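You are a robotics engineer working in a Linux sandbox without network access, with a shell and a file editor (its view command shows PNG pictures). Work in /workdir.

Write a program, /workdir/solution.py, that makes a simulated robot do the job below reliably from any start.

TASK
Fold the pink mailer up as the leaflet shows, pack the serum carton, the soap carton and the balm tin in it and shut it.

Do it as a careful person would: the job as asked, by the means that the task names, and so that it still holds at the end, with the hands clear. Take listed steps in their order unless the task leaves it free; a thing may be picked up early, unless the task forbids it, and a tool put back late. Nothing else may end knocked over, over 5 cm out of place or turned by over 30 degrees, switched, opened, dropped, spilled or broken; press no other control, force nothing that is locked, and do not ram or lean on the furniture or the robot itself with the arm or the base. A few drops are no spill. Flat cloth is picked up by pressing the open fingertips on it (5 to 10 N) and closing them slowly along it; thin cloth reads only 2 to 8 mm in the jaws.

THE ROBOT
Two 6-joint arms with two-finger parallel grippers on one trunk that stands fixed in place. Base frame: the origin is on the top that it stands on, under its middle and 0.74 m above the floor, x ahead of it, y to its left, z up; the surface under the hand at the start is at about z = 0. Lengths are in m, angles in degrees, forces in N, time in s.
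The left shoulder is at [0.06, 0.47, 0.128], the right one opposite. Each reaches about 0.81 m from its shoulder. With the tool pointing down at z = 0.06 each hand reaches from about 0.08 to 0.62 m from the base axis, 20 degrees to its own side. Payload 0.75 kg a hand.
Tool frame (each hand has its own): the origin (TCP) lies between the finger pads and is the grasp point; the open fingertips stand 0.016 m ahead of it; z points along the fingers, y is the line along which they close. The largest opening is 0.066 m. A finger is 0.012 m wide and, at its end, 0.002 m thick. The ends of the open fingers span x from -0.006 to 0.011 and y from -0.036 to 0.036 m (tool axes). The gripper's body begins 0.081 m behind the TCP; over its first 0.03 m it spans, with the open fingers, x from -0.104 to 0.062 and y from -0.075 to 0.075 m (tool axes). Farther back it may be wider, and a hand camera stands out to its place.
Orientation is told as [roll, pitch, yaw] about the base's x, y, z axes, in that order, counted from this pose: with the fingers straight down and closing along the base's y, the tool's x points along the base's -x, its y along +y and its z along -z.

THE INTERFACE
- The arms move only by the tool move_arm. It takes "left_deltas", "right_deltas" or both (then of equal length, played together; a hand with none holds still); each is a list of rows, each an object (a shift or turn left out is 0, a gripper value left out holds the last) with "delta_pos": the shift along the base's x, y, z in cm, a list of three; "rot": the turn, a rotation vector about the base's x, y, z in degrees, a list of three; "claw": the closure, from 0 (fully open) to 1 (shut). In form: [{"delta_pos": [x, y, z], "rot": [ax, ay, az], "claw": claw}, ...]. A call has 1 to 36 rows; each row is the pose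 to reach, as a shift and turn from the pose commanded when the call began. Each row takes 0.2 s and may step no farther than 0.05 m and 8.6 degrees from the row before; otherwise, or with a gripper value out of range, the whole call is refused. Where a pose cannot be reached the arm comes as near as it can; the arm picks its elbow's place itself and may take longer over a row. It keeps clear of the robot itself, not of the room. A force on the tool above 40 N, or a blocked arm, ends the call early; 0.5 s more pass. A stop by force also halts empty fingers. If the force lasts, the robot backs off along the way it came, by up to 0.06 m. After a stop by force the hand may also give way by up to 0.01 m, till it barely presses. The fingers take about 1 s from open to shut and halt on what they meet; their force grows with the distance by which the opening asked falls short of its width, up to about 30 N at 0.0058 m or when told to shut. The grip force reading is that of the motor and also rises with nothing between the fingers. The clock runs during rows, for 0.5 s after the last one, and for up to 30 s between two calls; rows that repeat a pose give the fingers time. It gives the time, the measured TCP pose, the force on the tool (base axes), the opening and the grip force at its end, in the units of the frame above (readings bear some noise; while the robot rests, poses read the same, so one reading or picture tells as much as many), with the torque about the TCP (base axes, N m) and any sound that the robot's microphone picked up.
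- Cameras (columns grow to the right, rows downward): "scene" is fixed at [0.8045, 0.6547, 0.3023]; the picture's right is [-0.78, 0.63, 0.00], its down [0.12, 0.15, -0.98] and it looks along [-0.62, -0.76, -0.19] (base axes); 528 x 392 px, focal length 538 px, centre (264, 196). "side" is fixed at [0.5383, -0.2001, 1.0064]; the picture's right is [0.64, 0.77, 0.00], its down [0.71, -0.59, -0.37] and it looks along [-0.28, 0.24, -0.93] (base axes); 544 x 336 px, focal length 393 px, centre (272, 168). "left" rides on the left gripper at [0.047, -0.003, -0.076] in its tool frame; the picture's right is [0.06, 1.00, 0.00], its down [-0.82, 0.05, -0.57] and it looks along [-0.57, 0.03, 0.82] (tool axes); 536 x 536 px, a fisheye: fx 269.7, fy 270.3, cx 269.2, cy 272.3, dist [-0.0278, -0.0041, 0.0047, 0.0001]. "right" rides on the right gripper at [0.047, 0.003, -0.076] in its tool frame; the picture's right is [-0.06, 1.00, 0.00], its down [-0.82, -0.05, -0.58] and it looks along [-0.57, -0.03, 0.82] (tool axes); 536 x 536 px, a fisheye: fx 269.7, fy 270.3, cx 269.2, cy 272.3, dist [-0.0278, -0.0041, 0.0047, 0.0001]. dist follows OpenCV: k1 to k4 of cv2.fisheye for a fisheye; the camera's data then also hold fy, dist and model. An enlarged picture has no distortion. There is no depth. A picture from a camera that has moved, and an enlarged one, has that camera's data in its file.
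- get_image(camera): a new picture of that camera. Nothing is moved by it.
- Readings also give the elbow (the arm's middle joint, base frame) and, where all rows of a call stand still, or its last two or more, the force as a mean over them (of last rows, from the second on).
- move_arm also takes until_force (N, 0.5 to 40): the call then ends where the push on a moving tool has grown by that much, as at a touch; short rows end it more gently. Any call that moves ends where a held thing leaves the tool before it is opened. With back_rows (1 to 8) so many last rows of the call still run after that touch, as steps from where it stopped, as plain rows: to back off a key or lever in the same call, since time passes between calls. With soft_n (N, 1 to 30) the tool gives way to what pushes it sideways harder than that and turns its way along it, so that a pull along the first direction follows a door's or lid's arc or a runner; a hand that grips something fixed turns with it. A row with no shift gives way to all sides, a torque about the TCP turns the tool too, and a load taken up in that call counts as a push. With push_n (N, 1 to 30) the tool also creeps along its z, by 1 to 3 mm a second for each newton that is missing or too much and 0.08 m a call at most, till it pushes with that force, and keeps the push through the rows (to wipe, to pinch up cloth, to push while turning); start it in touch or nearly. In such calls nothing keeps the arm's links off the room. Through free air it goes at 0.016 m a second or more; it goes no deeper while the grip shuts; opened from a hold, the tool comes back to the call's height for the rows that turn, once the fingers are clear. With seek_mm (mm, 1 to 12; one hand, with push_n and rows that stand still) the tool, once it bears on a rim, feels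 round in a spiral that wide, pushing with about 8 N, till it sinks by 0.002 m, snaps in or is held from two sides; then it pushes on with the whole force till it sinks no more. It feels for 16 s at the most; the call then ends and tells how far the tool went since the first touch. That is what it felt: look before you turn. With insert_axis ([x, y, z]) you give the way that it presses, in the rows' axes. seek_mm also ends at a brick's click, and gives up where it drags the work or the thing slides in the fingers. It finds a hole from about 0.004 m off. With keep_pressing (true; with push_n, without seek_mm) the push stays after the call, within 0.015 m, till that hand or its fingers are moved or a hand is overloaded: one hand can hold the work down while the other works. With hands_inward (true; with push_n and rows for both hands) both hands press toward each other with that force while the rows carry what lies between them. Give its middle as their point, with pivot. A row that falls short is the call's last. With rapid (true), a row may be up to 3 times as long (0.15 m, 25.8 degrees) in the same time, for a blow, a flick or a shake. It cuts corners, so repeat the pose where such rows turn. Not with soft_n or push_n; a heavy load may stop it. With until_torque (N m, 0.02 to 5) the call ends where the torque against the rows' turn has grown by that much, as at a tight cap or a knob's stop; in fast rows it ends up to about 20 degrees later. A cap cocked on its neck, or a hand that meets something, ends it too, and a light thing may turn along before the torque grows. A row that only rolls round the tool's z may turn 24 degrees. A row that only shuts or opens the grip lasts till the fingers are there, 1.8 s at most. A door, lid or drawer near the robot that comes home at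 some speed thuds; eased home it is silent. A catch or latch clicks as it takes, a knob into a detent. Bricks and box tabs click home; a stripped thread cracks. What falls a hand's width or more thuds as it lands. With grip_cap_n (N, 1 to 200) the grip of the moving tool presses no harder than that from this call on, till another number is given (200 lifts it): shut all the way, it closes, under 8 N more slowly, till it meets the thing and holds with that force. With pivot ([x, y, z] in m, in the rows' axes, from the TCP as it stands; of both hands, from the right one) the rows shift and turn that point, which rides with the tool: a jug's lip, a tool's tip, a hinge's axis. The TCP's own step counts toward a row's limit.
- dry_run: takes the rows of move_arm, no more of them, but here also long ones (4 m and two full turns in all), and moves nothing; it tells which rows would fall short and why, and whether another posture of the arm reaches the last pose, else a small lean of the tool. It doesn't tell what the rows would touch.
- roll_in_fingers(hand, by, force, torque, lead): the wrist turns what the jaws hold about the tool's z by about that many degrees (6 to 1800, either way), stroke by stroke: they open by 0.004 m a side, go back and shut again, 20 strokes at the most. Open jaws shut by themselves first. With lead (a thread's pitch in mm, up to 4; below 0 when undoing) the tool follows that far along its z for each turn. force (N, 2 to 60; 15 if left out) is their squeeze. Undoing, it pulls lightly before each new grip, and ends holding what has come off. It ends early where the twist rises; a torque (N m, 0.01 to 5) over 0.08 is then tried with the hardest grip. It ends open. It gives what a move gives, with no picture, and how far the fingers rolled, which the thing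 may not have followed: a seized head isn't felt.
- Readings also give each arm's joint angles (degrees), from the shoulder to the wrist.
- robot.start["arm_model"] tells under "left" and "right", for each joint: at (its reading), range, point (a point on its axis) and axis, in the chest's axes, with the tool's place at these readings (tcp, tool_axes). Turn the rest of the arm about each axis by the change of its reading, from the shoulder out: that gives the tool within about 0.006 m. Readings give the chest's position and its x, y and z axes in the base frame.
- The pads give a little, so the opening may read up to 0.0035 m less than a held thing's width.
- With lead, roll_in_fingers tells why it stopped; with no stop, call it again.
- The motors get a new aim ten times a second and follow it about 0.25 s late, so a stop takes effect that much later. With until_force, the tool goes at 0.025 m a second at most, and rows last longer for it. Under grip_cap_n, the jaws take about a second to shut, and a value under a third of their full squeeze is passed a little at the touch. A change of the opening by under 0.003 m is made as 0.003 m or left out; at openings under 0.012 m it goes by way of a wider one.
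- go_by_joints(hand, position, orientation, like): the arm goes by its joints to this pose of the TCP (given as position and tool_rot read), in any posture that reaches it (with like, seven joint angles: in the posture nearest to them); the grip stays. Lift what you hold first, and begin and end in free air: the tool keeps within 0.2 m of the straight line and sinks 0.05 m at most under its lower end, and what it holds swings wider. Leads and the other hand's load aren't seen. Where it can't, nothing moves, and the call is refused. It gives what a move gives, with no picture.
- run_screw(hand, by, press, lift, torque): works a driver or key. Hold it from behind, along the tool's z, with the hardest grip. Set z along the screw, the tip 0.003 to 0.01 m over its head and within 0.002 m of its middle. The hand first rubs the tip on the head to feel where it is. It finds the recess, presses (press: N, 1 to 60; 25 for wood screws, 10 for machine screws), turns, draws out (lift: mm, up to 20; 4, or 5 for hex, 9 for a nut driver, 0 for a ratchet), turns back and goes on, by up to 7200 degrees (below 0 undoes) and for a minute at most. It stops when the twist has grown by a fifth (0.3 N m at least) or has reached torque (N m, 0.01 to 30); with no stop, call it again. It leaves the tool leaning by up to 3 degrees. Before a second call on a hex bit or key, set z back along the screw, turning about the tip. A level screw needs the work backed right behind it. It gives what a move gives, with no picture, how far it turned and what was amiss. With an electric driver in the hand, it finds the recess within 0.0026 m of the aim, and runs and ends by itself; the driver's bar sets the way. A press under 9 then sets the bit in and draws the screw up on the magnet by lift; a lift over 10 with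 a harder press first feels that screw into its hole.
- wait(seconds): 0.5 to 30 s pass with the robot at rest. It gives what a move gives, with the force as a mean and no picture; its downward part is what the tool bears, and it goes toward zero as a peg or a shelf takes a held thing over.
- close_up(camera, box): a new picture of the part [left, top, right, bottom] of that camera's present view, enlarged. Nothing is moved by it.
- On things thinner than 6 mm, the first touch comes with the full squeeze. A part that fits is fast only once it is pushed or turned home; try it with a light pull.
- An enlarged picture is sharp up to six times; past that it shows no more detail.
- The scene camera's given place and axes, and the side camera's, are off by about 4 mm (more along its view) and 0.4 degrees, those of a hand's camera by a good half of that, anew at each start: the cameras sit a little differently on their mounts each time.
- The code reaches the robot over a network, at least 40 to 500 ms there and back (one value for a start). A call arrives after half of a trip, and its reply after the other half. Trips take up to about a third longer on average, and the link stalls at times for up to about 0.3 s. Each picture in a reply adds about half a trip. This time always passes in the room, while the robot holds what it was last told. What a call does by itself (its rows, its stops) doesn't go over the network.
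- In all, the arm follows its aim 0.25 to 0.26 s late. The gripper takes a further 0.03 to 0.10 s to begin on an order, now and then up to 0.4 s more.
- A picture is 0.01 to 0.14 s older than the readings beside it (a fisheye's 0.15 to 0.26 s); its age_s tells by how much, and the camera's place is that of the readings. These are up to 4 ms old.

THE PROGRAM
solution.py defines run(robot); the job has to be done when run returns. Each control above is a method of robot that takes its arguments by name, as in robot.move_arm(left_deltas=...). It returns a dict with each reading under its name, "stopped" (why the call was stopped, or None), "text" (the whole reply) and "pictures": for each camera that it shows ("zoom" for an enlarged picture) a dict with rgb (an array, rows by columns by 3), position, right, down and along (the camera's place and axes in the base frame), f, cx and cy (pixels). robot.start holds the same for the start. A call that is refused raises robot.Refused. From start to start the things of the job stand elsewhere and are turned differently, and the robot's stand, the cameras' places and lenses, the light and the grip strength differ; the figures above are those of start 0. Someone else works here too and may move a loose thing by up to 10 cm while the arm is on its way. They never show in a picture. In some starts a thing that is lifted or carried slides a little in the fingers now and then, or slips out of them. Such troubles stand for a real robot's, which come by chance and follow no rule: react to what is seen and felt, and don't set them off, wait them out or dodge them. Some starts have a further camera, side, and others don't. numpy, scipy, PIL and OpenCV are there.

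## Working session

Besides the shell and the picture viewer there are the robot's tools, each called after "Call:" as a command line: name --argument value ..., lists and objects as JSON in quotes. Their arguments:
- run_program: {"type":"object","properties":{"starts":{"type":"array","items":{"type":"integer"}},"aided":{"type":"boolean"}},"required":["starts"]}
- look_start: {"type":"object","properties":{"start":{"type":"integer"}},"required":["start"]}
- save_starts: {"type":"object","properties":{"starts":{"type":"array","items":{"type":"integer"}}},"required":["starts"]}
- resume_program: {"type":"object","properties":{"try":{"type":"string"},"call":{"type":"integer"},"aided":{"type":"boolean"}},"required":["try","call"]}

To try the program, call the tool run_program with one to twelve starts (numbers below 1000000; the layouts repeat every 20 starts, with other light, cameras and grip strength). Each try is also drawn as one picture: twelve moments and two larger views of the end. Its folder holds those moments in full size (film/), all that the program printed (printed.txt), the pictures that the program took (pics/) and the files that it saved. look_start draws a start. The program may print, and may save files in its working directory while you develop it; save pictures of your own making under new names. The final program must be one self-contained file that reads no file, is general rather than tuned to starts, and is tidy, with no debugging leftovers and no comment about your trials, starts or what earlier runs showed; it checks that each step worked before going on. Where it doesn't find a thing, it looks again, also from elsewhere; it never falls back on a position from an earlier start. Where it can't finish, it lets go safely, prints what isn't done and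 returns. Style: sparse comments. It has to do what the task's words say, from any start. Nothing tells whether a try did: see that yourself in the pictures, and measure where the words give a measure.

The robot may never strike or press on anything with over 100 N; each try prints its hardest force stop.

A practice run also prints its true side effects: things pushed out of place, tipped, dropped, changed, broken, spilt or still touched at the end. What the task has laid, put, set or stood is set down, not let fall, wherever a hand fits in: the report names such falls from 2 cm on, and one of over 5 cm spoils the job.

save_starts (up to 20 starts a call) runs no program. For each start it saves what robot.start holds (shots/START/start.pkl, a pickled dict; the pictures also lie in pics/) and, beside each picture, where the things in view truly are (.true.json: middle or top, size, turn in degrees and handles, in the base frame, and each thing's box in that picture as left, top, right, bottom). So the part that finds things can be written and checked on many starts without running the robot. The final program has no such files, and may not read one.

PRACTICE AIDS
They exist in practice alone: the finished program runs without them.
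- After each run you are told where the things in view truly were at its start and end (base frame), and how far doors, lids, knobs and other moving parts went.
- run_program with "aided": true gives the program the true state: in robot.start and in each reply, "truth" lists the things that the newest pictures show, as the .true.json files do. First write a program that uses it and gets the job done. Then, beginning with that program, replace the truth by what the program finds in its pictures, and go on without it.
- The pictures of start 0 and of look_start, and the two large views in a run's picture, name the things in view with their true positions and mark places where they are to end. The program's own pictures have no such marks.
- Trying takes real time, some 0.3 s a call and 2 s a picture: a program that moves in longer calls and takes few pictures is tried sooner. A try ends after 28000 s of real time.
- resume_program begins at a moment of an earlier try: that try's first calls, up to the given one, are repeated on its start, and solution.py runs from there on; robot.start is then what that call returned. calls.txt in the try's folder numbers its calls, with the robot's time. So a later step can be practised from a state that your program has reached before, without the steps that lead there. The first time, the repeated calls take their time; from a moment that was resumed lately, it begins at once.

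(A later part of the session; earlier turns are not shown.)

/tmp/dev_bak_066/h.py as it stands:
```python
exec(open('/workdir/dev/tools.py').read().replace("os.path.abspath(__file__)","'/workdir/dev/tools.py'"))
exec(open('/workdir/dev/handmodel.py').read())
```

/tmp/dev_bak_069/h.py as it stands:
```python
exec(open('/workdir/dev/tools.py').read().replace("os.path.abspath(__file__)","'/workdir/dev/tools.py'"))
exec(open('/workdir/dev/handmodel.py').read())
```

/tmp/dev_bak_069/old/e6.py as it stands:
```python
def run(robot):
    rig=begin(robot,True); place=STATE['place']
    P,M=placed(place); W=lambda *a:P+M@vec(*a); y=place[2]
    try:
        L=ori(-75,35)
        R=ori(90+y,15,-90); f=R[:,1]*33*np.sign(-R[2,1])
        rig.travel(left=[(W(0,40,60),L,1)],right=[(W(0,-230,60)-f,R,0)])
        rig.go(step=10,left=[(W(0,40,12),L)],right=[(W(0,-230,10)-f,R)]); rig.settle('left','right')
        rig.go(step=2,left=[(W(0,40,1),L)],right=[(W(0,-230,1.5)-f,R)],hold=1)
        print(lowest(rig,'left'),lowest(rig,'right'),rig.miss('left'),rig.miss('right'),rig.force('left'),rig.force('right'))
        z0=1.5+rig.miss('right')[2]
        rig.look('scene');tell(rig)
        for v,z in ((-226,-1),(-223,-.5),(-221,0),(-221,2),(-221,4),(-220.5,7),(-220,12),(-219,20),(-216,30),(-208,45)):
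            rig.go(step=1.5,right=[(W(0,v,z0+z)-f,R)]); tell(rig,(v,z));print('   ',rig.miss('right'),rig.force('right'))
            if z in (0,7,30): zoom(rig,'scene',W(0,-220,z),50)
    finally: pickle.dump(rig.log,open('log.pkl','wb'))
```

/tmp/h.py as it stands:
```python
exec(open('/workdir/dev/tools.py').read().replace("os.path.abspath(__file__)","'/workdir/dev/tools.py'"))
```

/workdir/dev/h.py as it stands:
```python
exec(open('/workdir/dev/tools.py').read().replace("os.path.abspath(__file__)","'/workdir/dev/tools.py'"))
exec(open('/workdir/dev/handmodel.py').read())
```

Call:
run_program --starts '[68,71,73,75,79,72]' --aided true

```text
start 68: the program ran to its end; ended at 245 s after 126 calls; force stops 0; side effects: mailer is still touched; picture: runs/070_start68/film.png
truly, at the start (base frame, m): pink mailer middle [0.251, -0.116, 0.002], turned 67.0 degrees; serum carton middle [0.201, 0.237, 0.024], turned 94.0 degrees; pink mailer inside top [0.247, -0.114, 0.003], turned 67.0 degrees; soap carton middle [0.271, 0.243, 0.02], turned 87.0 degrees; balm tin middle [0.345, 0.236, 0.02], turned 91.0 degrees; order board middle [0.273, 0.239, 0.005], turned 91.0 degrees; pink mailer right outer wall middle [0.3, 0.003, 0.002], turned to -0.0 degrees (shut 90.0, open 0.0); pink mailer right front ear middle [0.379, -0.038, 0.002], turned to -0.0 degrees (shut 90.0, open 0.0); pink mailer right wall top middle [0.313, 0.035, 0.002], turned to 0.0 degrees (shut 90.0, open 0.0); pink mailer front wall middle [0.333, -0.15, 0.002], turned to 0.0 degrees (shut 90.0, open 0.0); pink mailer right back ear middle [0.216, 0.03, 0.002], turned to 0.0 degrees (shut 90.0, open 0.0); pink mailer back wall middle [0.168, -0.081, 0.002], turned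 to -0.0 degrees (shut 90.0, open 0.0); pink mailer right inner wall middle [0.326, 0.065, 0.002], turned to 0.0 degrees (shut 90.0, open 0.0); pink mailer left outer wall middle [0.201, -0.235, 0.002], turned to -0.0 degrees (shut 90.0, open 0.0); pink mailer right lid wing middle [0.128, 0.054, 0.002], turned to 0.0 degrees (shut 90.0, open 0.0); pink mailer lid middle [0.087, -0.048, 0.002], turned to -0.0 degrees (shut 90.0, open 0.0)
truly, at the end (base frame, m): pink mailer middle [0.28, -0.127, 0.002], turned 93.0 degrees; serum carton middle [0.201, 0.237, 0.024], turned 94.0 degrees; pink mailer inside top [0.276, -0.127, 0.003], turned 93.0 degrees; soap carton middle [0.271, 0.243, 0.02], turned 87.0 degrees; balm tin middle [0.345, 0.236, 0.02], turned 91.0 degrees; pink mailer back wall middle [0.19, -0.131, 0.002], turned to 0.0 degrees (shut 90.0, open 0.0); pink mailer front wall middle [0.336, -0.124, 0.032], turned to 96.1 degrees (shut 90.0, open 0.0); pink mailer left outer wall middle [0.286, -0.255, 0.002], turned to 0.0 degrees (shut 90.0, open 0.0); pink mailer left back ear middle [0.198, -0.252, 0.002], turned to 0.0 degrees (shut 90.0, open 0.0); pink mailer left front ear middle [0.359, -0.237, 0.032], turned to -44.5 degrees (shut 90.0, open 0.0); pink mailer right outer wall middle [0.274, 0.002, 0.002], turned to 0.0 degrees (shut 90.0, open 0.0); pink mailer right back ear middle [0.186, -0.01, 0.002], turned to 0.0 degrees (shut 90.0, open 0.0); pink mailer left wall top middle [0.288, -0.289, 0.002], turned to 0.5 degrees (shut 90.0, open 0.0); pink mailer lid middle [0.103, -0.135, 0.002], turned to -0.0 degrees (shut 90.0, open 0.0); pink mailer right front ear middle [0.349, -0.01, 0.032], turned to -44.5 degrees (shut 90.0, open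 0.0); pink mailer left inner wall middle [0.289, -0.323, 0.002], turned to -0.0 degrees (shut 90.0, open 0.0)
truly, parts that move: pink mailer right outer wall turns from 90 (shut) to 0 (open) degrees: -0 at the start, -0 to -0 on the way, 0 at the end; pink mailer right front ear turns from 90 (shut) to 0 (open) degrees: -0 at the start, -78.3 to 0.1 on the way, -44.5 at the end; pink mailer right wall top turns from 90 (shut) to 0 (open) degrees: 0 at the start, 0 to 0.3 on the way, 0.3 at the end; pink mailer front wall turns from 90 (shut) to 0 (open) degrees: 0 at the start, 0 to 161.1 on the way, 96.1 at the end; pink mailer right back ear turns from 90 (shut) to 0 (open) degrees: 0 at the start, 0 to 0 on the way, 0 at the end; pink mailer back wall turns from 90 (shut) to 0 (open) degrees: -0 at the start, -0 to -0 on the way, 0 at the end; pink mailer right inner wall turns from 90 (shut) to 0 (open) degrees: 0 at the start, 0 to 0 on the way, -0 at the end; pink mailer left outer wall turns from 90 (shut) to 0 (open) degrees: -0 at the start, -0.1 to 0.1 on the way, 0 at the end
calibrated [7, 7] [ 250.2 -114.3  -22.9] 0.84 0.91
DONE fold_front

start 71: the program ran to its end; ended at 249 s after 125 calls; force stops 0; side effects: mailer is still touched; picture: runs/070_start71/film.png
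truly, at the start (base frame, m): pink mailer middle [0.248, -0.105, 0.002], turned 95.0 degrees; serum carton middle [0.207, 0.242, 0.024], turned 75.0 degrees; pink mailer inside top [0.244, -0.106, 0.003], turned 95.0 degrees; soap carton middle [0.275, 0.225, 0.02], turned 68.0 degrees; balm tin middle [0.343, 0.195, 0.02], turned 72.0 degrees; pink mailer front wall middle [0.337, -0.098, 0.002], turned to 0.0 degrees (shut 90.0, open 0.0); pink mailer right front ear middle [0.325, 0.023, 0.002], turned to -0.0 degrees (shut 90.0, open 0.0); pink mailer left front ear middle [0.346, -0.219, 0.002], turned to -0.0 degrees (shut 90.0, open 0.0); pink mailer right outer wall middle [0.237, 0.023, 0.002], turned to -0.0 degrees (shut 90.0, open 0.0); pink mailer right wall top middle [0.234, 0.057, 0.002], turned to 0.0 degrees (shut 90.0, open 0.0); pink mailer left outer wall middle [0.259, -0.234, 0.002], turned to -0.0 degrees (shut 90.0, open 0.0); pink mailer back wall middle [0.158, -0.113, 0.002], turned to -0.0 degrees (shut 90.0, open 0.0); order board middle [0.276, 0.22, 0.005], turned 72.0 degrees; pink mailer right inner wall middle [0.231, 0.09, 0.002], turned to 0.0 degrees (shut 90.0, open 0.0); pink mailer left wall top middle [0.261, -0.268, 0.002], turned to 0.0 degrees (shut 90.0, open 0.0); pink mailer right back ear middle [0.15, 0.008, 0.002], turned to 0.0 degrees (shut 90.0, open 0.0)
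truly, at the end (base frame, m): pink mailer middle [0.275, -0.124, 0.002], turned 93.0 degrees; serum carton middle [0.207, 0.242, 0.024], turned 75.0 degrees; pink mailer inside top [0.271, -0.124, 0.003], turned 93.0 degrees; soap carton middle [0.275, 0.225, 0.02], turned 68.0 degrees; balm tin middle [0.343, 0.195, 0.02], turned 72.0 degrees; pink mailer back wall middle [0.186, -0.129, 0.002], turned to 0.0 degrees (shut 90.0, open 0.0); pink mailer front wall middle [0.331, -0.121, 0.032], turned to 96.0 degrees (shut 90.0, open 0.0); pink mailer left outer wall middle [0.283, -0.253, 0.002], turned to 0.0 degrees (shut 90.0, open 0.0); pink mailer left back ear middle [0.194, -0.25, 0.002], turned to 0.1 degrees (shut 90.0, open 0.0); pink mailer left front ear middle [0.356, -0.233, 0.032], turned to -44.5 degrees (shut 90.0, open 0.0); pink mailer left wall top middle [0.285, -0.287, 0.002], turned to 0.2 degrees (shut 90.0, open 0.0); pink mailer right outer wall middle [0.267, 0.005, 0.002], turned to 0.1 degrees (shut 90.0, open 0.0); pink mailer right back ear middle [0.18, -0.008, 0.002], turned to 0.1 degrees (shut 90.0, open 0.0); pink mailer lid middle [0.098, -0.135, 0.002], turned to -0.0 degrees (shut 90.0, open 0.0); pink mailer right front ear middle [0.342, -0.006, 0.032], turned to -44.5 degrees (shut 90.0, open 0.0); pink mailer left inner wall middle [0.287, -0.32, 0.002], turned to -0.0 degrees (shut 90.0, open 0.0)
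truly, parts that move: pink mailer front wall turns from 90 (shut) to 0 (open) degrees: 0 at the start, 0 to 161 on the way, 96 at the end; pink mailer right front ear turns from 90 (shut) to 0 (open) degrees: -0 at the start, -78.2 to 0.1 on the way, -44.5 at the end; pink mailer left front ear turns from 90 (shut) to 0 (open) degrees: -0 at the start, -78.2 to -0 on the way, -44.5 at the end; pink mailer right outer wall turns from 90 (shut) to 0 (open) degrees: -0 at the start, -0 to 0.8 on the way, 0.1 at the end; pink mailer right wall top turns from 90 (shut) to 0 (open) degrees: 0 at the start, 0 to 0.4 on the way, 0.3 at the end; pink mailer left outer wall turns from 90 (shut) to 0 (open) degrees: -0 at the start, -0 to 0.1 on the way, 0 at the end; pink mailer back wall turns from 90 (shut) to 0 (open) degrees: -0 at the start, -0 to -0 on the way, 0 at the end; pink mailer right inner wall turns from 90 (shut) to 0 (open) degrees: 0 at the start, 0 to 0 on the way, -0 at the end
calibrated [7, 8] [ 245.5 -106.6    5.2] 0.85 0.91
DONE fold_front

start 73: the program ran to its end; ended at 269 s after 134 calls; force stops 1, the hardest at 40 N; side effects: mailer is still touched; picture: runs/070_start73/film.png
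truly, at the start (base frame, m): pink mailer middle [0.25, -0.125, 0.002], turned 84.0 degrees; serum carton middle [0.212, 0.244, 0.024], turned 98.0 degrees; pink mailer inside top [0.246, -0.125, 0.003], turned 84.0 degrees; soap carton middle [0.281, 0.254, 0.02], turned 91.0 degrees; balm tin middle [0.356, 0.252, 0.02], turned 95.0 degrees; pink mailer front wall middle [0.338, -0.135, 0.002], turned to 0.0 degrees (shut 90.0, open 0.0); pink mailer right front ear middle [0.351, -0.015, 0.002], turned to -0.0 degrees (shut 90.0, open 0.0); pink mailer right outer wall middle [0.264, 0.003, 0.002], turned to -0.0 degrees (shut 90.0, open 0.0); order board middle [0.284, 0.25, 0.005], turned 95.0 degrees; pink mailer right wall top middle [0.268, 0.037, 0.002], turned to 0.0 degrees (shut 90.0, open 0.0); pink mailer right inner wall middle [0.271, 0.07, 0.002], turned to 0.0 degrees (shut 90.0, open 0.0); pink mailer left front ear middle [0.324, -0.255, 0.002], turned to -0.0 degrees (shut 90.0, open 0.0); pink mailer back wall middle [0.16, -0.115, 0.002], turned to -0.0 degrees (shut 90.0, open 0.0); pink mailer right back ear middle [0.175, 0.005, 0.002], turned to 0.0 degrees (shut 90.0, open 0.0); pink mailer left outer wall middle [0.235, -0.253, 0.002], turned to -0.0 degrees (shut 90.0, open 0.0); pink mailer left wall top middle [0.231, -0.287, 0.002], turned to 0.0 degrees (shut 90.0, open 0.0)
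truly, at the end (base frame, m): pink mailer middle [0.27, -0.121, 0.002], turned 92.0 degrees; serum carton middle [0.212, 0.244, 0.024], turned 98.0 degrees; pink mailer inside top [0.266, -0.121, 0.003], turned 92.0 degrees; soap carton middle [0.281, 0.254, 0.02], turned 91.0 degrees; balm tin middle [0.356, 0.252, 0.02], turned 95.0 degrees; pink mailer back wall middle [0.18, -0.123, 0.002], turned to 0.0 degrees (shut 90.0, open 0.0); pink mailer front wall middle [0.326, -0.119, 0.032], turned to 96.1 degrees (shut 90.0, open 0.0); pink mailer left outer wall middle [0.274, -0.249, 0.002], turned to 0.0 degrees (shut 90.0, open 0.0); pink mailer left back ear middle [0.186, -0.244, 0.002], turned to 0.1 degrees (shut 90.0, open 0.0); pink mailer left front ear middle [0.348, -0.232, 0.032], turned to -44.6 degrees (shut 90.0, open 0.0); pink mailer right outer wall middle [0.266, 0.008, 0.002], turned to 0.0 degrees (shut 90.0, open 0.0); pink mailer left wall top middle [0.275, -0.283, 0.002], turned to 0.4 degrees (shut 90.0, open 0.0); pink mailer right back ear middle [0.178, -0.002, 0.002], turned to 0.2 degrees (shut 90.0, open 0.0); pink mailer lid middle [0.093, -0.126, 0.002], turned to -0.0 degrees (shut 90.0, open 0.0); pink mailer right front ear middle [0.341, -0.005, 0.033], turned to -44.6 degrees (shut 90.0, open 0.0); pink mailer left inner wall middle [0.276, -0.317, 0.002], turned to -0.0 degrees (shut 90.0, open 0.0)
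truly, parts that move: pink mailer front wall turns from 90 (shut) to 0 (open) degrees: 0 at the start, 0 to 161.1 on the way, 96.1 at the end; pink mailer right front ear turns from 90 (shut) to 0 (open) degrees: -0 at the start, -78.3 to 0.1 on the way, -44.6 at the end; pink mailer right outer wall turns from 90 (shut) to 0 (open) degrees: -0 at the start, -0 to 0.1 on the way, 0 at the end; pink mailer right wall top turns from 90 (shut) to 0 (open) degrees: 0 at the start, 0 to 0.2 on the way, 0.1 at the end; pink mailer right inner wall turns from 90 (shut) to 0 (open) degrees: 0 at the start, 0 to 0 on the way, -0 at the end; pink mailer left front ear turns from 90 (shut) to 0 (open) degrees: -0 at the start, -78.3 to 0.1 on the way, -44.6 at the end; pink mailer back wall turns from 90 (shut) to 0 (open) degrees: -0 at the start, -0 to -0 on the way, 0 at the end; pink mailer right back ear turns from 90 (shut) to 0 (open) degrees: 0 at the start, 0 to 0.2 on the way, 0.2 at the end
calibrated [7, 8] [ 253.6 -124.4   -6.6] 0.78 0.93
Starting a step anew, as stopped in row 8 (left hand): the force on the tool passed its limit at 40 N (the readings are from after the stop); the commanded pose is now the measured one
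DONE fold_front

start 75: the program ran to its end; ended at 279 s after 135 calls; force stops 0; side effects: mailer is still touched; picture: runs/070_start75/film.png
truly, at the start (base frame, m): pink mailer middle [0.273, -0.128, 0.002], turned 82.0 degrees; serum carton middle [0.196, 0.228, 0.024], turned 103.0 degrees; pink mailer inside top [0.269, -0.128, 0.003], turned 82.0 degrees; soap carton middle [0.264, 0.243, 0.02], turned 96.0 degrees; balm tin middle [0.339, 0.247, 0.02], turned 100.0 degrees; pink mailer right outer wall middle [0.292, -0.001, 0.002], turned to -0.0 degrees (shut 90.0, open 0.0); pink mailer right wall top middle [0.296, 0.033, 0.002], turned to 0.0 degrees (shut 90.0, open 0.0); pink mailer right back ear middle [0.203, 0.004, 0.002], turned to 0.0 degrees (shut 90.0, open 0.0); pink mailer right front ear middle [0.378, -0.021, 0.002], turned to -0.0 degrees (shut 90.0, open 0.0); pink mailer back wall middle [0.184, -0.116, 0.002], turned to -0.0 degrees (shut 90.0, open 0.0); pink mailer right inner wall middle [0.301, 0.066, 0.002], turned to 0.0 degrees (shut 90.0, open 0.0); pink mailer front wall middle [0.361, -0.141, 0.002], turned to 0.0 degrees (shut 90.0, open 0.0); pink mailer right lid wing middle [0.112, 0.005, 0.002], turned to 0.0 degrees (shut 90.0, open 0.0); order board middle [0.267, 0.239, 0.005], turned 100.0 degrees; pink mailer lid middle [0.098, -0.103, 0.002], turned to -0.0 degrees (shut 90.0, open 0.0); pink mailer left outer wall middle [0.255, -0.256, 0.002], turned to -0.0 degrees (shut 90.0, open 0.0)
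truly, at the end (base frame, m): pink mailer middle [0.275, -0.128, 0.002], turned 91.0 degrees; serum carton middle [0.196, 0.228, 0.024], turned 103.0 degrees; pink mailer inside top [0.271, -0.128, 0.003], turned 91.0 degrees; soap carton middle [0.264, 0.243, 0.02], turned 96.0 degrees; balm tin middle [0.339, 0.247, 0.02], turned 100.0 degrees; pink mailer back wall middle [0.185, -0.13, 0.002], turned to 0.0 degrees (shut 90.0, open 0.0); pink mailer front wall middle [0.331, -0.127, 0.032], turned to 96.1 degrees (shut 90.0, open 0.0); pink mailer left outer wall middle [0.277, -0.257, 0.002], turned to 0.1 degrees (shut 90.0, open 0.0); pink mailer left back ear middle [0.189, -0.251, 0.002], turned to 0.1 degrees (shut 90.0, open 0.0); pink mailer left front ear middle [0.351, -0.24, 0.033], turned to -44.8 degrees (shut 90.0, open 0.0); pink mailer right outer wall middle [0.272, 0.001, 0.002], turned to 0.1 degrees (shut 90.0, open 0.0); pink mailer left wall top middle [0.278, -0.291, 0.002], turned to 0.3 degrees (shut 90.0, open 0.0); pink mailer right back ear middle [0.184, -0.009, 0.002], turned to 0.0 degrees (shut 90.0, open 0.0); pink mailer lid middle [0.097, -0.132, 0.002], turned to -0.0 degrees (shut 90.0, open 0.0); pink mailer right front ear middle [0.347, -0.013, 0.033], turned to -44.8 degrees (shut 90.0, open 0.0); pink mailer left inner wall middle [0.279, -0.324, 0.002], turned to -0.0 degrees (shut 90.0, open 0.0)
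truly, parts that move: pink mailer right outer wall turns from 90 (shut) to 0 (open) degrees: -0 at the start, -0 to 0.7 on the way, 0.1 at the end; pink mailer right wall top turns from 90 (shut) to 0 (open) degrees: 0 at the start, 0 to 0.2 on the way, 0.1 at the end; pink mailer right back ear turns from 90 (shut) to 0 (open) degrees: 0 at the start, 0 to 0 on the way, 0 at the end; pink mailer right front ear turns from 90 (shut) to 0 (open) degrees: -0 at the start, -78.6 to -0 on the way, -44.8 at the end; pink mailer back wall turns from 90 (shut) to 0 (open) degrees: -0 at the start, -0 to -0 on the way, 0 at the end; pink mailer right inner wall turns from 90 (shut) to 0 (open) degrees: 0 at the start, 0 to 0 on the way, -0 at the end; pink mailer front wall turns from 90 (shut) to 0 (open) degrees: 0 at the start, 0 to 161.2 on the way, 96.1 at the end; pink mailer right lid wing turns from 90 (shut) to 0 (open) degrees: 0 at the start, 0 to 0 on the way, 0 at the end
calibrated [7, 8] [ 276.7 -125.1   -7.7] 0.89 0.97
DONE fold_front

start 79: the program ran to its end; ended at 396 s after 210 calls; force stops 2, the hardest at 40 N; side effects: mailer is still touched; picture: runs/070_start79/film.png
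truly, at the start (base frame, m): pink mailer middle [0.279, -0.087, 0.002], turned 123.0 degrees; serum carton middle [0.194, 0.22, 0.024], turned 90.0 degrees; pink mailer inside top [0.276, -0.089, 0.003], turned 123.0 degrees; soap carton middle [0.264, 0.22, 0.02], turned 83.0 degrees; balm tin middle [0.338, 0.209, 0.02], turned 87.0 degrees; pink mailer front wall middle [0.353, -0.038, 0.002], turned to 0.0 degrees (shut 90.0, open 0.0); pink mailer left front ear middle [0.419, -0.14, 0.002], turned to -0.0 degrees (shut 90.0, open 0.0); pink mailer left outer wall middle [0.35, -0.195, 0.002], turned to -0.0 degrees (shut 90.0, open 0.0); pink mailer left wall top middle [0.368, -0.223, 0.002], turned to 0.0 degrees (shut 90.0, open 0.0); pink mailer back wall middle [0.204, -0.137, 0.002], turned to -0.0 degrees (shut 90.0, open 0.0); pink mailer right front ear middle [0.286, 0.062, 0.002], turned to -0.0 degrees (shut 90.0, open 0.0); pink mailer left back ear middle [0.272, -0.237, 0.002], turned to 0.0 degrees (shut 90.0, open 0.0); pink mailer left inner wall middle [0.387, -0.251, 0.002], turned to 0.0 degrees (shut 90.0, open 0.0); pink mailer right outer wall middle [0.208, 0.021, 0.002], turned to -0.0 degrees (shut 90.0, open 0.0); pink mailer right wall top middle [0.189, 0.049, 0.002], turned to 0.0 degrees (shut 90.0, open 0.0); pink mailer right back ear middle [0.139, -0.035, 0.002], turned to 0.0 degrees (shut 90.0, open 0.0)
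truly, at the end (base frame, m): pink mailer middle [0.272, -0.126, 0.002], turned 93.0 degrees; serum carton middle [0.194, 0.22, 0.024], turned 90.0 degrees; pink mailer inside top [0.268, -0.126, 0.003], turned 93.0 degrees; soap carton middle [0.264, 0.22, 0.02], turned 83.0 degrees; balm tin middle [0.338, 0.209, 0.02], turned 87.0 degrees; pink mailer back wall middle [0.182, -0.131, 0.002], turned to 0.0 degrees (shut 90.0, open 0.0); pink mailer front wall middle [0.327, -0.123, 0.032], turned to 96.1 degrees (shut 90.0, open 0.0); pink mailer left outer wall middle [0.279, -0.255, 0.002], turned to 0.1 degrees (shut 90.0, open 0.0); pink mailer left back ear middle [0.191, -0.252, 0.002], turned to 0.3 degrees (shut 90.0, open 0.0); pink mailer left front ear middle [0.352, -0.235, 0.032], turned to -44.6 degrees (shut 90.0, open 0.0); pink mailer right outer wall middle [0.264, 0.003, 0.002], turned to 0.0 degrees (shut 90.0, open 0.0); pink mailer right back ear middle [0.177, -0.01, 0.002], turned to 0.2 degrees (shut 90.0, open 0.0); pink mailer left wall top middle [0.281, -0.289, 0.002], turned to 0.0 degrees (shut 90.0, open 0.0); pink mailer lid middle [0.095, -0.137, 0.002], turned to -0.0 degrees (shut 90.0, open 0.0); pink mailer right front ear middle [0.339, -0.008, 0.033], turned to -44.6 degrees (shut 90.0, open 0.0); pink mailer right wall top middle [0.262, 0.036, 0.002], turned to 0.1 degrees (shut 90.0, open 0.0)
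truly, parts that move: pink mailer front wall turns from 90 (shut) to 0 (open) degrees: 0 at the start, 0 to 161.1 on the way, 96.1 at the end; pink mailer left front ear turns from 90 (shut) to 0 (open) degrees: -0 at the start, -78.4 to 0.3 on the way, -44.6 at the end; pink mailer left outer wall turns from 90 (shut) to 0 (open) degrees: -0 at the start, -0 to 0.4 on the way, 0.1 at the end; pink mailer left wall top turns from 90 (shut) to 0 (open) degrees: 0 at the start, 0 to 0.3 on the way, 0 at the end; pink mailer back wall turns from 90 (shut) to 0 (open) degrees: -0 at the start, -0 to -0 on the way, 0 at the end; pink mailer right front ear turns from 90 (shut) to 0 (open) degrees: -0 at the start, -78.4 to 1.3 on the way, -44.6 at the end; pink mailer left back ear turns from 90 (shut) to 0 (open) degrees: 0 at the start, 0 to 0.3 on the way, 0.3 at the end; pink mailer left inner wall turns from 90 (shut) to 0 (open) degrees: 0 at the start, -0.1 to 0 on the way, -0.1 at the end
calibrated [7, 8] [273.4 -84.3  34.1] 0.94 0.98
Starting a step anew, as stopped in row 8 (left hand): the force on the tool passed its limit at 40 N (the readings are from after the stop); the commanded pose is now the measured one
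Starting a step anew, as stopped in row 10 (left hand): the force on the tool passed its limit at 40 N (the readings are from after the stop); the commanded pose is now the measured one
DONE fold_front

start 72: the program ran to its end; ended at 285 s after 154 calls; force stops 0; side effects: mailer is still touched; picture: runs/070_start72/film.png
truly, at the start (base frame, m): pink mailer middle [0.264, -0.121, 0.002], turned 105.0 degrees; serum carton middle [0.19, 0.219, 0.024], turned 109.0 degrees; pink mailer inside top [0.26, -0.122, 0.003], turned 105.0 degrees; soap carton middle [0.256, 0.242, 0.02], turned 102.0 degrees; balm tin middle [0.33, 0.255, 0.02], turned 106.0 degrees; pink mailer front wall middle [0.35, -0.098, 0.002], turned to 0.0 degrees (shut 90.0, open 0.0); pink mailer right front ear middle [0.317, 0.019, 0.002], turned to -0.0 degrees (shut 90.0, open 0.0); order board middle [0.259, 0.239, 0.005], turned 106.0 degrees; pink mailer right outer wall middle [0.23, 0.003, 0.002], turned to -0.0 degrees (shut 90.0, open 0.0); pink mailer right wall top middle [0.221, 0.036, 0.002], turned to 0.0 degrees (shut 90.0, open 0.0); pink mailer right inner wall middle [0.212, 0.068, 0.002], turned to 0.0 degrees (shut 90.0, open 0.0); pink mailer left front ear middle [0.38, -0.215, 0.002], turned to -0.0 degrees (shut 90.0, open 0.0); pink mailer back wall middle [0.177, -0.145, 0.002], turned to -0.0 degrees (shut 90.0, open 0.0); pink mailer right back ear middle [0.147, -0.027, 0.002], turned to 0.0 degrees (shut 90.0, open 0.0); pink mailer left outer wall middle [0.297, -0.246, 0.002], turned to -0.0 degrees (shut 90.0, open 0.0); pink mailer left wall top middle [0.306, -0.278, 0.002], turned to 0.0 degrees (shut 90.0, open 0.0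)
truly, at the end (base frame, m): pink mailer middle [0.272, -0.13, 0.002], turned 94.0 degrees; serum carton middle [0.19, 0.219, 0.024], turned 109.0 degrees; pink mailer inside top [0.268, -0.13, 0.003], turned 94.0 degrees; soap carton middle [0.256, 0.242, 0.02], turned 102.0 degrees; balm tin middle [0.33, 0.255, 0.02], turned 106.0 degrees; pink mailer back wall middle [0.183, -0.137, 0.002], turned to 0.0 degrees (shut 90.0, open 0.0); pink mailer front wall middle [0.328, -0.126, 0.032], turned to 96.0 degrees (shut 90.0, open 0.0); pink mailer left outer wall middle [0.282, -0.259, 0.002], turned to 0.1 degrees (shut 90.0, open 0.0); pink mailer left back ear middle [0.194, -0.258, 0.002], turned to 0.0 degrees (shut 90.0, open 0.0); pink mailer left front ear middle [0.355, -0.238, 0.032], turned to -44.4 degrees (shut 90.0, open 0.0); pink mailer right outer wall middle [0.262, -0.001, 0.002], turned to 0.0 degrees (shut 90.0, open 0.0); pink mailer left wall top middle [0.285, -0.292, 0.002], turned to 0.2 degrees (shut 90.0, open 0.0); pink mailer right back ear middle [0.175, -0.016, 0.002], turned to 0.0 degrees (shut 90.0, open 0.0); pink mailer lid middle [0.095, -0.144, 0.002], turned to -0.0 degrees (shut 90.0, open 0.0); pink mailer right front ear middle [0.338, -0.011, 0.032], turned to -44.4 degrees (shut 90.0, open 0.0); pink mailer left inner wall middle [0.287, -0.326, 0.002], turned to -0.1 degrees (shut 90.0, open 0.0)
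truly, parts that move: pink mailer front wall turns from 90 (shut) to 0 (open) degrees: 0 at the start, 0 to 161 on the way, 96 at the end; pink mailer right front ear turns from 90 (shut) to 0 (open) degrees: -0 at the start, -78.2 to 0.1 on the way, -44.4 at the end; pink mailer right outer wall turns from 90 (shut) to 0 (open) degrees: -0 at the start, -0 to 0.7 on the way, 0 at the end; pink mailer right wall top turns from 90 (shut) to 0 (open) degrees: 0 at the start, 0 to 0.3 on the way, 0.3 at the end; pink mailer right inner wall turns from 90 (shut) to 0 (open) degrees: 0 at the start, 0 to 0 on the way, -0 at the end; pink mailer left front ear turns from 90 (shut) to 0 (open) degrees: -0 at the start, -78.2 to -0 on the way, -44.4 at the end; pink mailer back wall turns from 90 (shut) to 0 (open) degrees: -0 at the start, -0 to 0.3 on the way, 0 at the end; pink mailer right back ear turns from 90 (shut) to 0 (open) degrees: 0 at the start, 0 to 0 on the way, 0 at the end
calibrated [7, 8] [ 267.2 -120.2   15.5] 0.63 0.98
DONE fold_front
```

```bash
cd /workdir; python3 dev/story.py $(ls runs | grep ^070) | cut -c1-300; ./tr "'070_start79',74,150,only='lift',full=True" | grep -vE "settle|let_go" | cut -c1-240
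```

```text
===== 070_start68 gauge [-0.4  1.5 -0.4]
square                  37  
lift_front              73 94 f0.96 front 4/4 | 108 f0.96 front 29/29 
fold_front             108 126 f0.95 front 96/96 
end                    126  
===== 070_start71 gauge [-2.3 -1.6  0.3]
square                  39  
lift_front              57 79 f0.95 front -1/0 | 93 f0.96 front 2/3 | 107 f0.94 front 28/28 
fold_front             107 125 f0.98 front 96/96 
end                    125  
===== 070_start72 gauge [3.6 1.  0.4]
square                  39  
lift_front              75 97 f0.92 front -0/0 | 111 f0.93 front -0/0 | 123 f0.92 front 4/4 | 136 f0.90 front 29/28 
fold_front             136 154 f0.94 front 97/96 
end                    154  
===== 070_start73 gauge [ 4.   0.8 -0.4]
square                  39  
lift_front              55 82 f0.99 front -0/0 | 103 f0.96 front 3/4 | 116 f0.95 front 30/29 72:STOP(lift_front/lift,in row 8 (left hand): the force on th) LETGO
fold_front             116 134 f0.93 front 96/96 
end                    134  
===== 070_start75 gauge [3.5 3.3 0.5]
square                  39  
lift_front              57 77 f0.96 front -0/0 | 91 f0.98 front -1/0 | 103 f0.97 front 3/4 | 117 f0.95 front 30/30 
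fold_front             117 135 f0.96 front 97/96 
end                    135  
===== 070_start79 gauge [-5.6  2.9  0.7]
square                  39  
lift_front              72 94 f0.95 front -0/0 | 113 f0.98 front 1/0 | 136 f0.94 front -0/0 | 155 f0.96 front 1/1 | 178 f0.94 front 5/5 | 192 f0.92 front 29/29 103:STOP(lift_front/lift,in row 8 (left hand): the force on th) LETGO 145:STOP(lift_front/lift,in row 10 (left hand): the force on t) LETGO
fold_front             192 210 f0.97 front 97/96 
end                    210  
74 lift_front/hold_behind_front/hold/pin/land:910 |L [22 -21 13] d[0.2 0.6 2.2] F[0 -1 1] P[0 0 0] w0.0 |R [30 -131 135] d[0.7 0.4 0.2] F[0 -1 -1] P[0 0 0] w0.0
77 lift_front/hold_behind_front/hold/pin/land:912 |L [22 -23 5] d[-0.4 -1.1 2. ] F[-3 4 8] P[0 0 -3] w0.0 |R [31 -130 136] d[0.9 0.9 1. ] F[0 -1 -1] P[0 0 0] w0.0
78 lift_front/hold_behind_front/hold/pin:921 |L [21 -24 3] d[-0.8 -0.8 -0.8] F[-1 -2 34] P[0 0 -24] w0.0 |R [31 -130 136] d[0.9 0.7 1. ] F[1 -1 -2] P[0 0 0] w0.0
80    see [ 276.6 -130.3    5. ] 
81 lift_front/lift/land:909 |L [20 -24 3] d[-0.9 -0.8 -0.8] F[0 -3 32] P[0 0 -24] w0.0 |R [108 -30 86] d[-0.2 -1.7 1.4] F[-2 -1 0] P[0 0 0] w31.7
82 lift_front/lift/land:910 |L [20 -24 3] d[-0.9 -0.8 -0.8] F[0 -4 32] P[0 0 -24] w0.0 |R [109 -29 11] d[0.5 -1.4 -0.7] F[0 1 1] P[0 0 0] w31.7
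85 lift_front/lift/land:912 |L [20 -24 3] d[-0.9 -0.8 -0.8] F[1 -5 31] P[0 0 -24] w0.0 |R [110 -27 6] d[1. 0.6 2.5] F[1 -1 9] P[0 0 -3] w31.3
86 lift_front/lift:943 |L [20 -24 3] d[-0.9 -0.8 -0.8] F[1 -4 30] P[0 0 -24] w0.0 |R [109 -28 5] d[0.4 0.1 0.1] F[0 -2 5] P[0 0 0] w31.3
87 lift_front/lift:944 |L [20 -24 3] d[-0.9 -0.8 -0.8] F[0 -4 30] P[0 0 -24] w0.0 |R [109 -28 4] d[0.9 -0.2 -1. ] F[0 -2 1] P[0 0 0] w19.8
88 lift_front/lift:905 |L [20 -22 3] d[-1. 0.8 -1.3] F[-11 2 28] P[10 0 -24] w0.0 |R [108 -28 3] d[-0.1 -0.2 -1.5] F[14 -2 4] P[-15 0 -1] w21.1
89 lift_front/lift:905 |L [20 -23 3] d[-1. 0.2 -1. ] F[-6 1 27] P[5 0 -24] w0.0 |R [58 -23 31] d[-18.9 4.6 -23.1] F[3 2 0] P[-7 0 -13] w19.4
90 lift_front/lift:905 |L [20 -24 3] d[-1. -0.6 -0.8] F[0 -2 30] P[0 0 -24] w0.0 |R [86 -27 69] d[-2.1 1.3 1.2] F[-3 -1 -1] P[0 0 0] w19.4
91 lift_front/see/rise:899 |L [20 -24 3] d[-1. -0.6 -0.8] F[0 -2 30] P[0 0 -24] w0.0 |R [87 -26 137] d[-0.5 2.3 1.6] F[0 0 -1] P[0 0 0] w19.4
92 lift_front/see:1215 |L [20 -24 3] d[-1. -0.5 -0.8] F[0 -3 30] P[0 0 -24] w0.0 |R [25 -164 160] d[0.5 0.5 -0.2] F[2 1 0] P[0 0 0] w66.1
94    see [ 276.6 -130.3    5. ] 
95 lift_front/lift/land:909 |L [20 -24 3] d[-1. -0.5 -0.8] F[0 -3 29] P[0 0 -24] w0.0 |R [109 -29 86] d[0.5 -0.8 0.9] F[-3 -2 0] P[0 0 0] w30.2
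96 lift_front/lift/land:910 |L [20 -24 3] d[-1. -0.5 -0.8] F[0 -2 29] P[0 0 -24] w0.0 |R [110 -28 13] d[1.7 -0.3 1.7] F[0 -1 0] P[0 0 0] w30.2
99 lift_front/lift/land:912 |L [20 -24 3] d[-1. -0.5 -0.8] F[1 -3 28] P[0 0 -24] w0.0 |R [108 -29 5] d[-0.2 -1. 0.9] F[2 0 11] P[0 0 -3] w29.7
100 lift_front/lift:943 |L [20 -24 3] d[-1. -0.5 -0.8] F[0 -1 29] P[0 0 -24] w0.0 |R [109 -28 5] d[0.1 -0.5 0. ] F[1 -1 4] P[0 0 0] w30.1
101 lift_front/lift:944 |L [20 -24 3] d[-1. -0.5 -0.8] F[0 -2 29] P[0 0 -24] w0.0 |R [110 -29 4] d[1.1 -1.4 -1.1] F[0 0 1] P[0 0 0] w19.3
102 lift_front/lift:905 |L [20 -22 3] d[-0.7 0.9 -1.4] F[-11 -3 30] P[11 0 -24] w0.0 |R [109 -29 3] d[0. -1.3 -1.9] F[17 0 9] P[-16 0 -1] w20.5
103 lift_front/lift:905 |L [21 -24 4] d[-0.2 -0.7 0.2] F[1 -4 2] P[5 0 -24] w0.0 |R [102 -29 9] d[24.3 -1.4 -45.7] F[-1 -2 -1] P[-8 0 -14] w19.1 M[-3.1 -1.5 -0.2] STOP stopped in row 8 (left hand): the force on the tool passed i
114 t_front/hold_behind_front/hold/pin/land/jump:204 |L [-12 1 140] d[-2.2 3.7 0.3] F[1 4 -1] P[0 0 0] w16.0 |R [30 -168 160] d[-0.3 0.8 0.2] F[2 1 1] P[0 0 0] w64.1
115 lift_front/hold_behind_front/hold/pin/land:909 |L [23 -19 135] d[1. 3.1 1.2] F[-1 4 -1] P[0 0 0] w0.0 |R [30 -168 160] d[-0.4 0.7 0.2] F[2 0 1] P[0 0 0] w64.1
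116 lift_front/hold_behind_front/hold/pin/land:910 |L [23 -21 12] d[1.3 0.6 1. ] F[0 1 1] P[0 0 0] w0.0 |R [30 -168 160] d[-0.6 0.5 0.1] F[2 1 0] P[0 0 0] w64.1
119 lift_front/hold_behind_front/hold/pin/land:912 |L [22 -22 4] d[-0.4 -0.5 1.1] F[-1 0 7] P[0 0 -3] w0.0 |R [30 -168 160] d[-0.7 0.2 -0. ] F[1 2 0] P[0 0 0] w64.1
120 lift_front/hold_behind_front/hold/pin:921 |L [21 -23 4] d[-1. -0.2 -0.7] F[-1 -1 28] P[0 0 -24] w0.0 |R [30 -169 160] d[-0.8 0.1 -0. ] F[2 1 -1] P[0 0 0] w64.1
122    see [ 271.4 -127.7    4.8] 
123 lift_front/lift/land:909 |L [21 -22 4] d[-1. -0.2 -0.7] F[0 1 31] P[0 0 -24] w0.0 |R [109 -29 85] d[0.1 -1.3 0.1] F[-2 -2 0] P[0 0 0] w30.4
124 lift_front/lift/land:910 |L [21 -22 4] d[-1. -0.2 -0.7] F[0 1 30] P[0 0 -24] w0.0 |R [110 -28 12] d[1.7 -0.4 0.3] F[0 0 1] P[0 0 0] w30.4
127 lift_front/lift/land:912 |L [21 -22 3] d[-1. -0.2 -0.8] F[0 -1 30] P[0 0 -24] w0.0 |R [107 -27 5] d[-1.3 1.2 0.9] F[1 0 9] P[0 0 -3] w30.2
128 lift_front/lift:943 |L [21 -22 4] d[-1. -0.2 -0.7] F[-1 0 31] P[0 0 -24] w0.0 |R [108 -26 5] d[-0.9 1.7 -0.1] F[2 0 4] P[0 0 0] w30.2
129 lift_front/lift:944 |L [21 -22 4] d[-1. -0.2 -0.7] F[0 0 30] P[0 0 -24] w0.0 |R [110 -28 5] d[1. -0.4 0.1] F[0 0 0] P[0 0 0] w19.4
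130 lift_front/lift:905 |L [21 -20 3] d[-0.7 1.5 -1.3] F[-16 5 28] P[12 0 -24] w0.0 |R [108 -29 3] d[-0.3 -0.6 -1.7] F[18 1 8] P[-17 0 -1] w21.4
131 lift_front/lift:905 |L [21 -22 3] d[-1.1 0.3 -1.2] F[-6 1 32] P[6 0 -24] w0.0 |R [57 -25 28] d[-20.7 2.9 -26.2] F[2 2 -1] P[-8 0 -15] w18.5
132 lift_front/lift:905 |L [20 -22 3] d[-1.3 -0.6 -0.8] F[0 -5 28] P[0 0 -24] w0.0 |R [86 -28 68] d[-1.8 0.3 0.3] F[-1 0 0] P[0 0 0] w18.5
133 lift_front/see/rise:899 |L [20 -22 3] d[-1.3 -0.6 -0.8] F[0 -3 31] P[0 0 -24] w0.0 |R [86 -28 134] d[-1.4 -0.4 -1.3] F[0 0 0] P[0 0 0] w18.5
134 lift_front/see:1215 |L [20 -23 3] d[-1.3 -0.6 -0.8] F[0 -2 29] P[0 0 -24] w0.0 |R [25 -165 160] d[0.1 0.2 -0.4] F[1 1 0] P[0 0 0] w63.5
136    see [ 270.8 -128.1    4.5] 
137 lift_front/lift/land:909 |L [22 -22 3] d[-1.3 -0.5 -0.8] F[0 -2 30] P[0 0 -24] w0.0 |R [109 -29 86] d[0.6 -1.2 0.8] F[-3 -3 -1] P[0 0 0] w30.4
138 lift_front/lift/land:910 |L [22 -22 3] d[-1.3 -0.5 -0.8] F[0 -2 30] P[0 0 -24] w0.0 |R [109 -28 13] d[0.9 -0. 1.6] F[0 0 1] P[0 0 0] w30.4
141 lift_front/lift/land:912 |L [21 -22 3] d[-1.4 -0.5 -0.9] F[0 -3 28] P[0 0 -24] w0.0 |R [107 -28 5] d[-1.7 0.5 1. ] F[-1 -2 12] P[0 0 -3] w29.7
142 lift_front/lift:943 |L [21 -22 3] d[-1.4 -0.5 -0.8] F[0 -3 28] P[0 0 -24] w0.0 |R [109 -26 5] d[0.1 1.5 0.1] F[1 1 2] P[0 0 0] w30.4
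143 lift_front/lift:944 |L [21 -22 3] d[-1.4 -0.5 -0.8] F[1 -3 30] P[0 0 -24] w0.0 |R [110 -28 4] d[1.5 -0.3 -0.7] F[1 0 1] P[0 0 0] w18.7
144 lift_front/lift:905 |L [21 -20 3] d[-1.4 1.2 -1.4] F[-15 2 31] P[13 0 -24] w0.0 |R [109 -29 3] d[0.5 -0.6 -1.7] F[17 0 8] P[-18 0 -1] w20.5
145 lift_front/lift:905 |L [23 -22 4] d[-0.1 -0.5 0.1] F[2 -2 4] P[6 0 -24] w0.0 |R [90 -31 13] d[12.9 -2.8 -41. ] F[-1 -1 0] P[-9 0 -16] w18.5 STOP stopped in row 10 (left hand): the force on the tool passed 
```

```bash
cd /workdir; diff <(sed -n '/def lift(/,/def fold(/p' runs/067_start60/solution.py) <(sed -n '/def lift(/,/def fold(/p' runs/069_start68/solution.py); python3 dev/story.py $(ls runs | grep ^067) | grep -E "^lift_" | cut -c1-170 | sort | awk '{print}' | grep -E "lift_front|\|"; grep -E "^lift_(back|side)" /tmp/story.txt | grep "|" | cut -c1-200; cat tr; cat dev/e6.py
```

```text
2a3
>         force *= self.effort
lift_front              54 76 f0.94 front 21/21 
lift_front              55 75 f0.93 front 22/21 
lift_front              55 75 f0.97 front 21/21 
lift_front              57 77 f0.93 front 20/20 
lift_front              57 77 f0.98 front 1/1 | 90 f0.99 front 28/27 
lift_front              57 79 f0.95 front 22/21 
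lift_front              71 94 f0.99 front -0/0 | 115 f0.93 front 21/21 86:STOP(lift_front/lift,in row 7 (left hand): the force on th) LETGO
lift_front              74 96 f0.96 front -1/0 | 113 f0.99 front 1/1 | 136 f0.88 front 29/28 105:STOP(lift_front/lift,in row 6 (left hand): the force on th) LETGO
lift_side_right        258 272 f0.94 ou- -0/? to- 0/? in- 0/? | 286 f0.94 ou- -1/? to- 12/? in- 9/? 
lift_side_right        293 307 f0.91 ou- -0/? to- 0/? in- 0/? | 319 f0.92 ou- -1/? to- 12/? in- 8/? 
lift_side_right        341 355 f0.95 ou- -1/? to- 0/? in- 0/? | 368 f0.93 ou- -2/? to- 11/? in- 7/? 
lift_side_right        375 389 f0.90 ou- -0/? to- 0/? in- 0/? | 403 f0.89 ou- -1/? to- 12/? in- 8/? 
#!/bin/bash
python3 -c "
exec(open('/workdir/dev/h.py').read())
trace($1)"
exec(open('/workdir/dev/ev.py').read())
exec(open('/workdir/dev/items.py').read())
for pat in sys.argv[1:]:
    d=dev(pat); print(pat)
    for j,L in enumerate(d['looks']):
        if not(L['step'].startswith('pack') or L['step']=='bring_box') or L['hand']!='left': continue
        v=unpack(L['views'][0]); out=''
        for it in ITEMS:
            t=L['truth'][it.name]; c=1000*vec(*t['centre']); c[2]=1000*t['foot_top_z'][0]; c[:2]+=L['gauge'][:2]
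            if c[2]>20: out+=' |%s held'%it.name[:5]; continue
            t0=time.time(); F=Finder(it,v); r,p,R=F.search(c[2])
            if p is None: out+=' |%s none'%it.name[:5]; continue
            r2,p2,R2=F.climb(p,R,(1,1,1,0,0,not it.round))
            out+=' |%s %.2f %s %.0f z%.1f'%(it.name[:5],r,(p-c)[:2].round(),0 if it.round else wrap(2*(atan(R[1,0],R[0,0])-t['yaw']))/2,p2[2]-c[2])
        print(j,L['step'][5:],L['tag'][0],out,'%.1fs'%(time.time()-t0))
```

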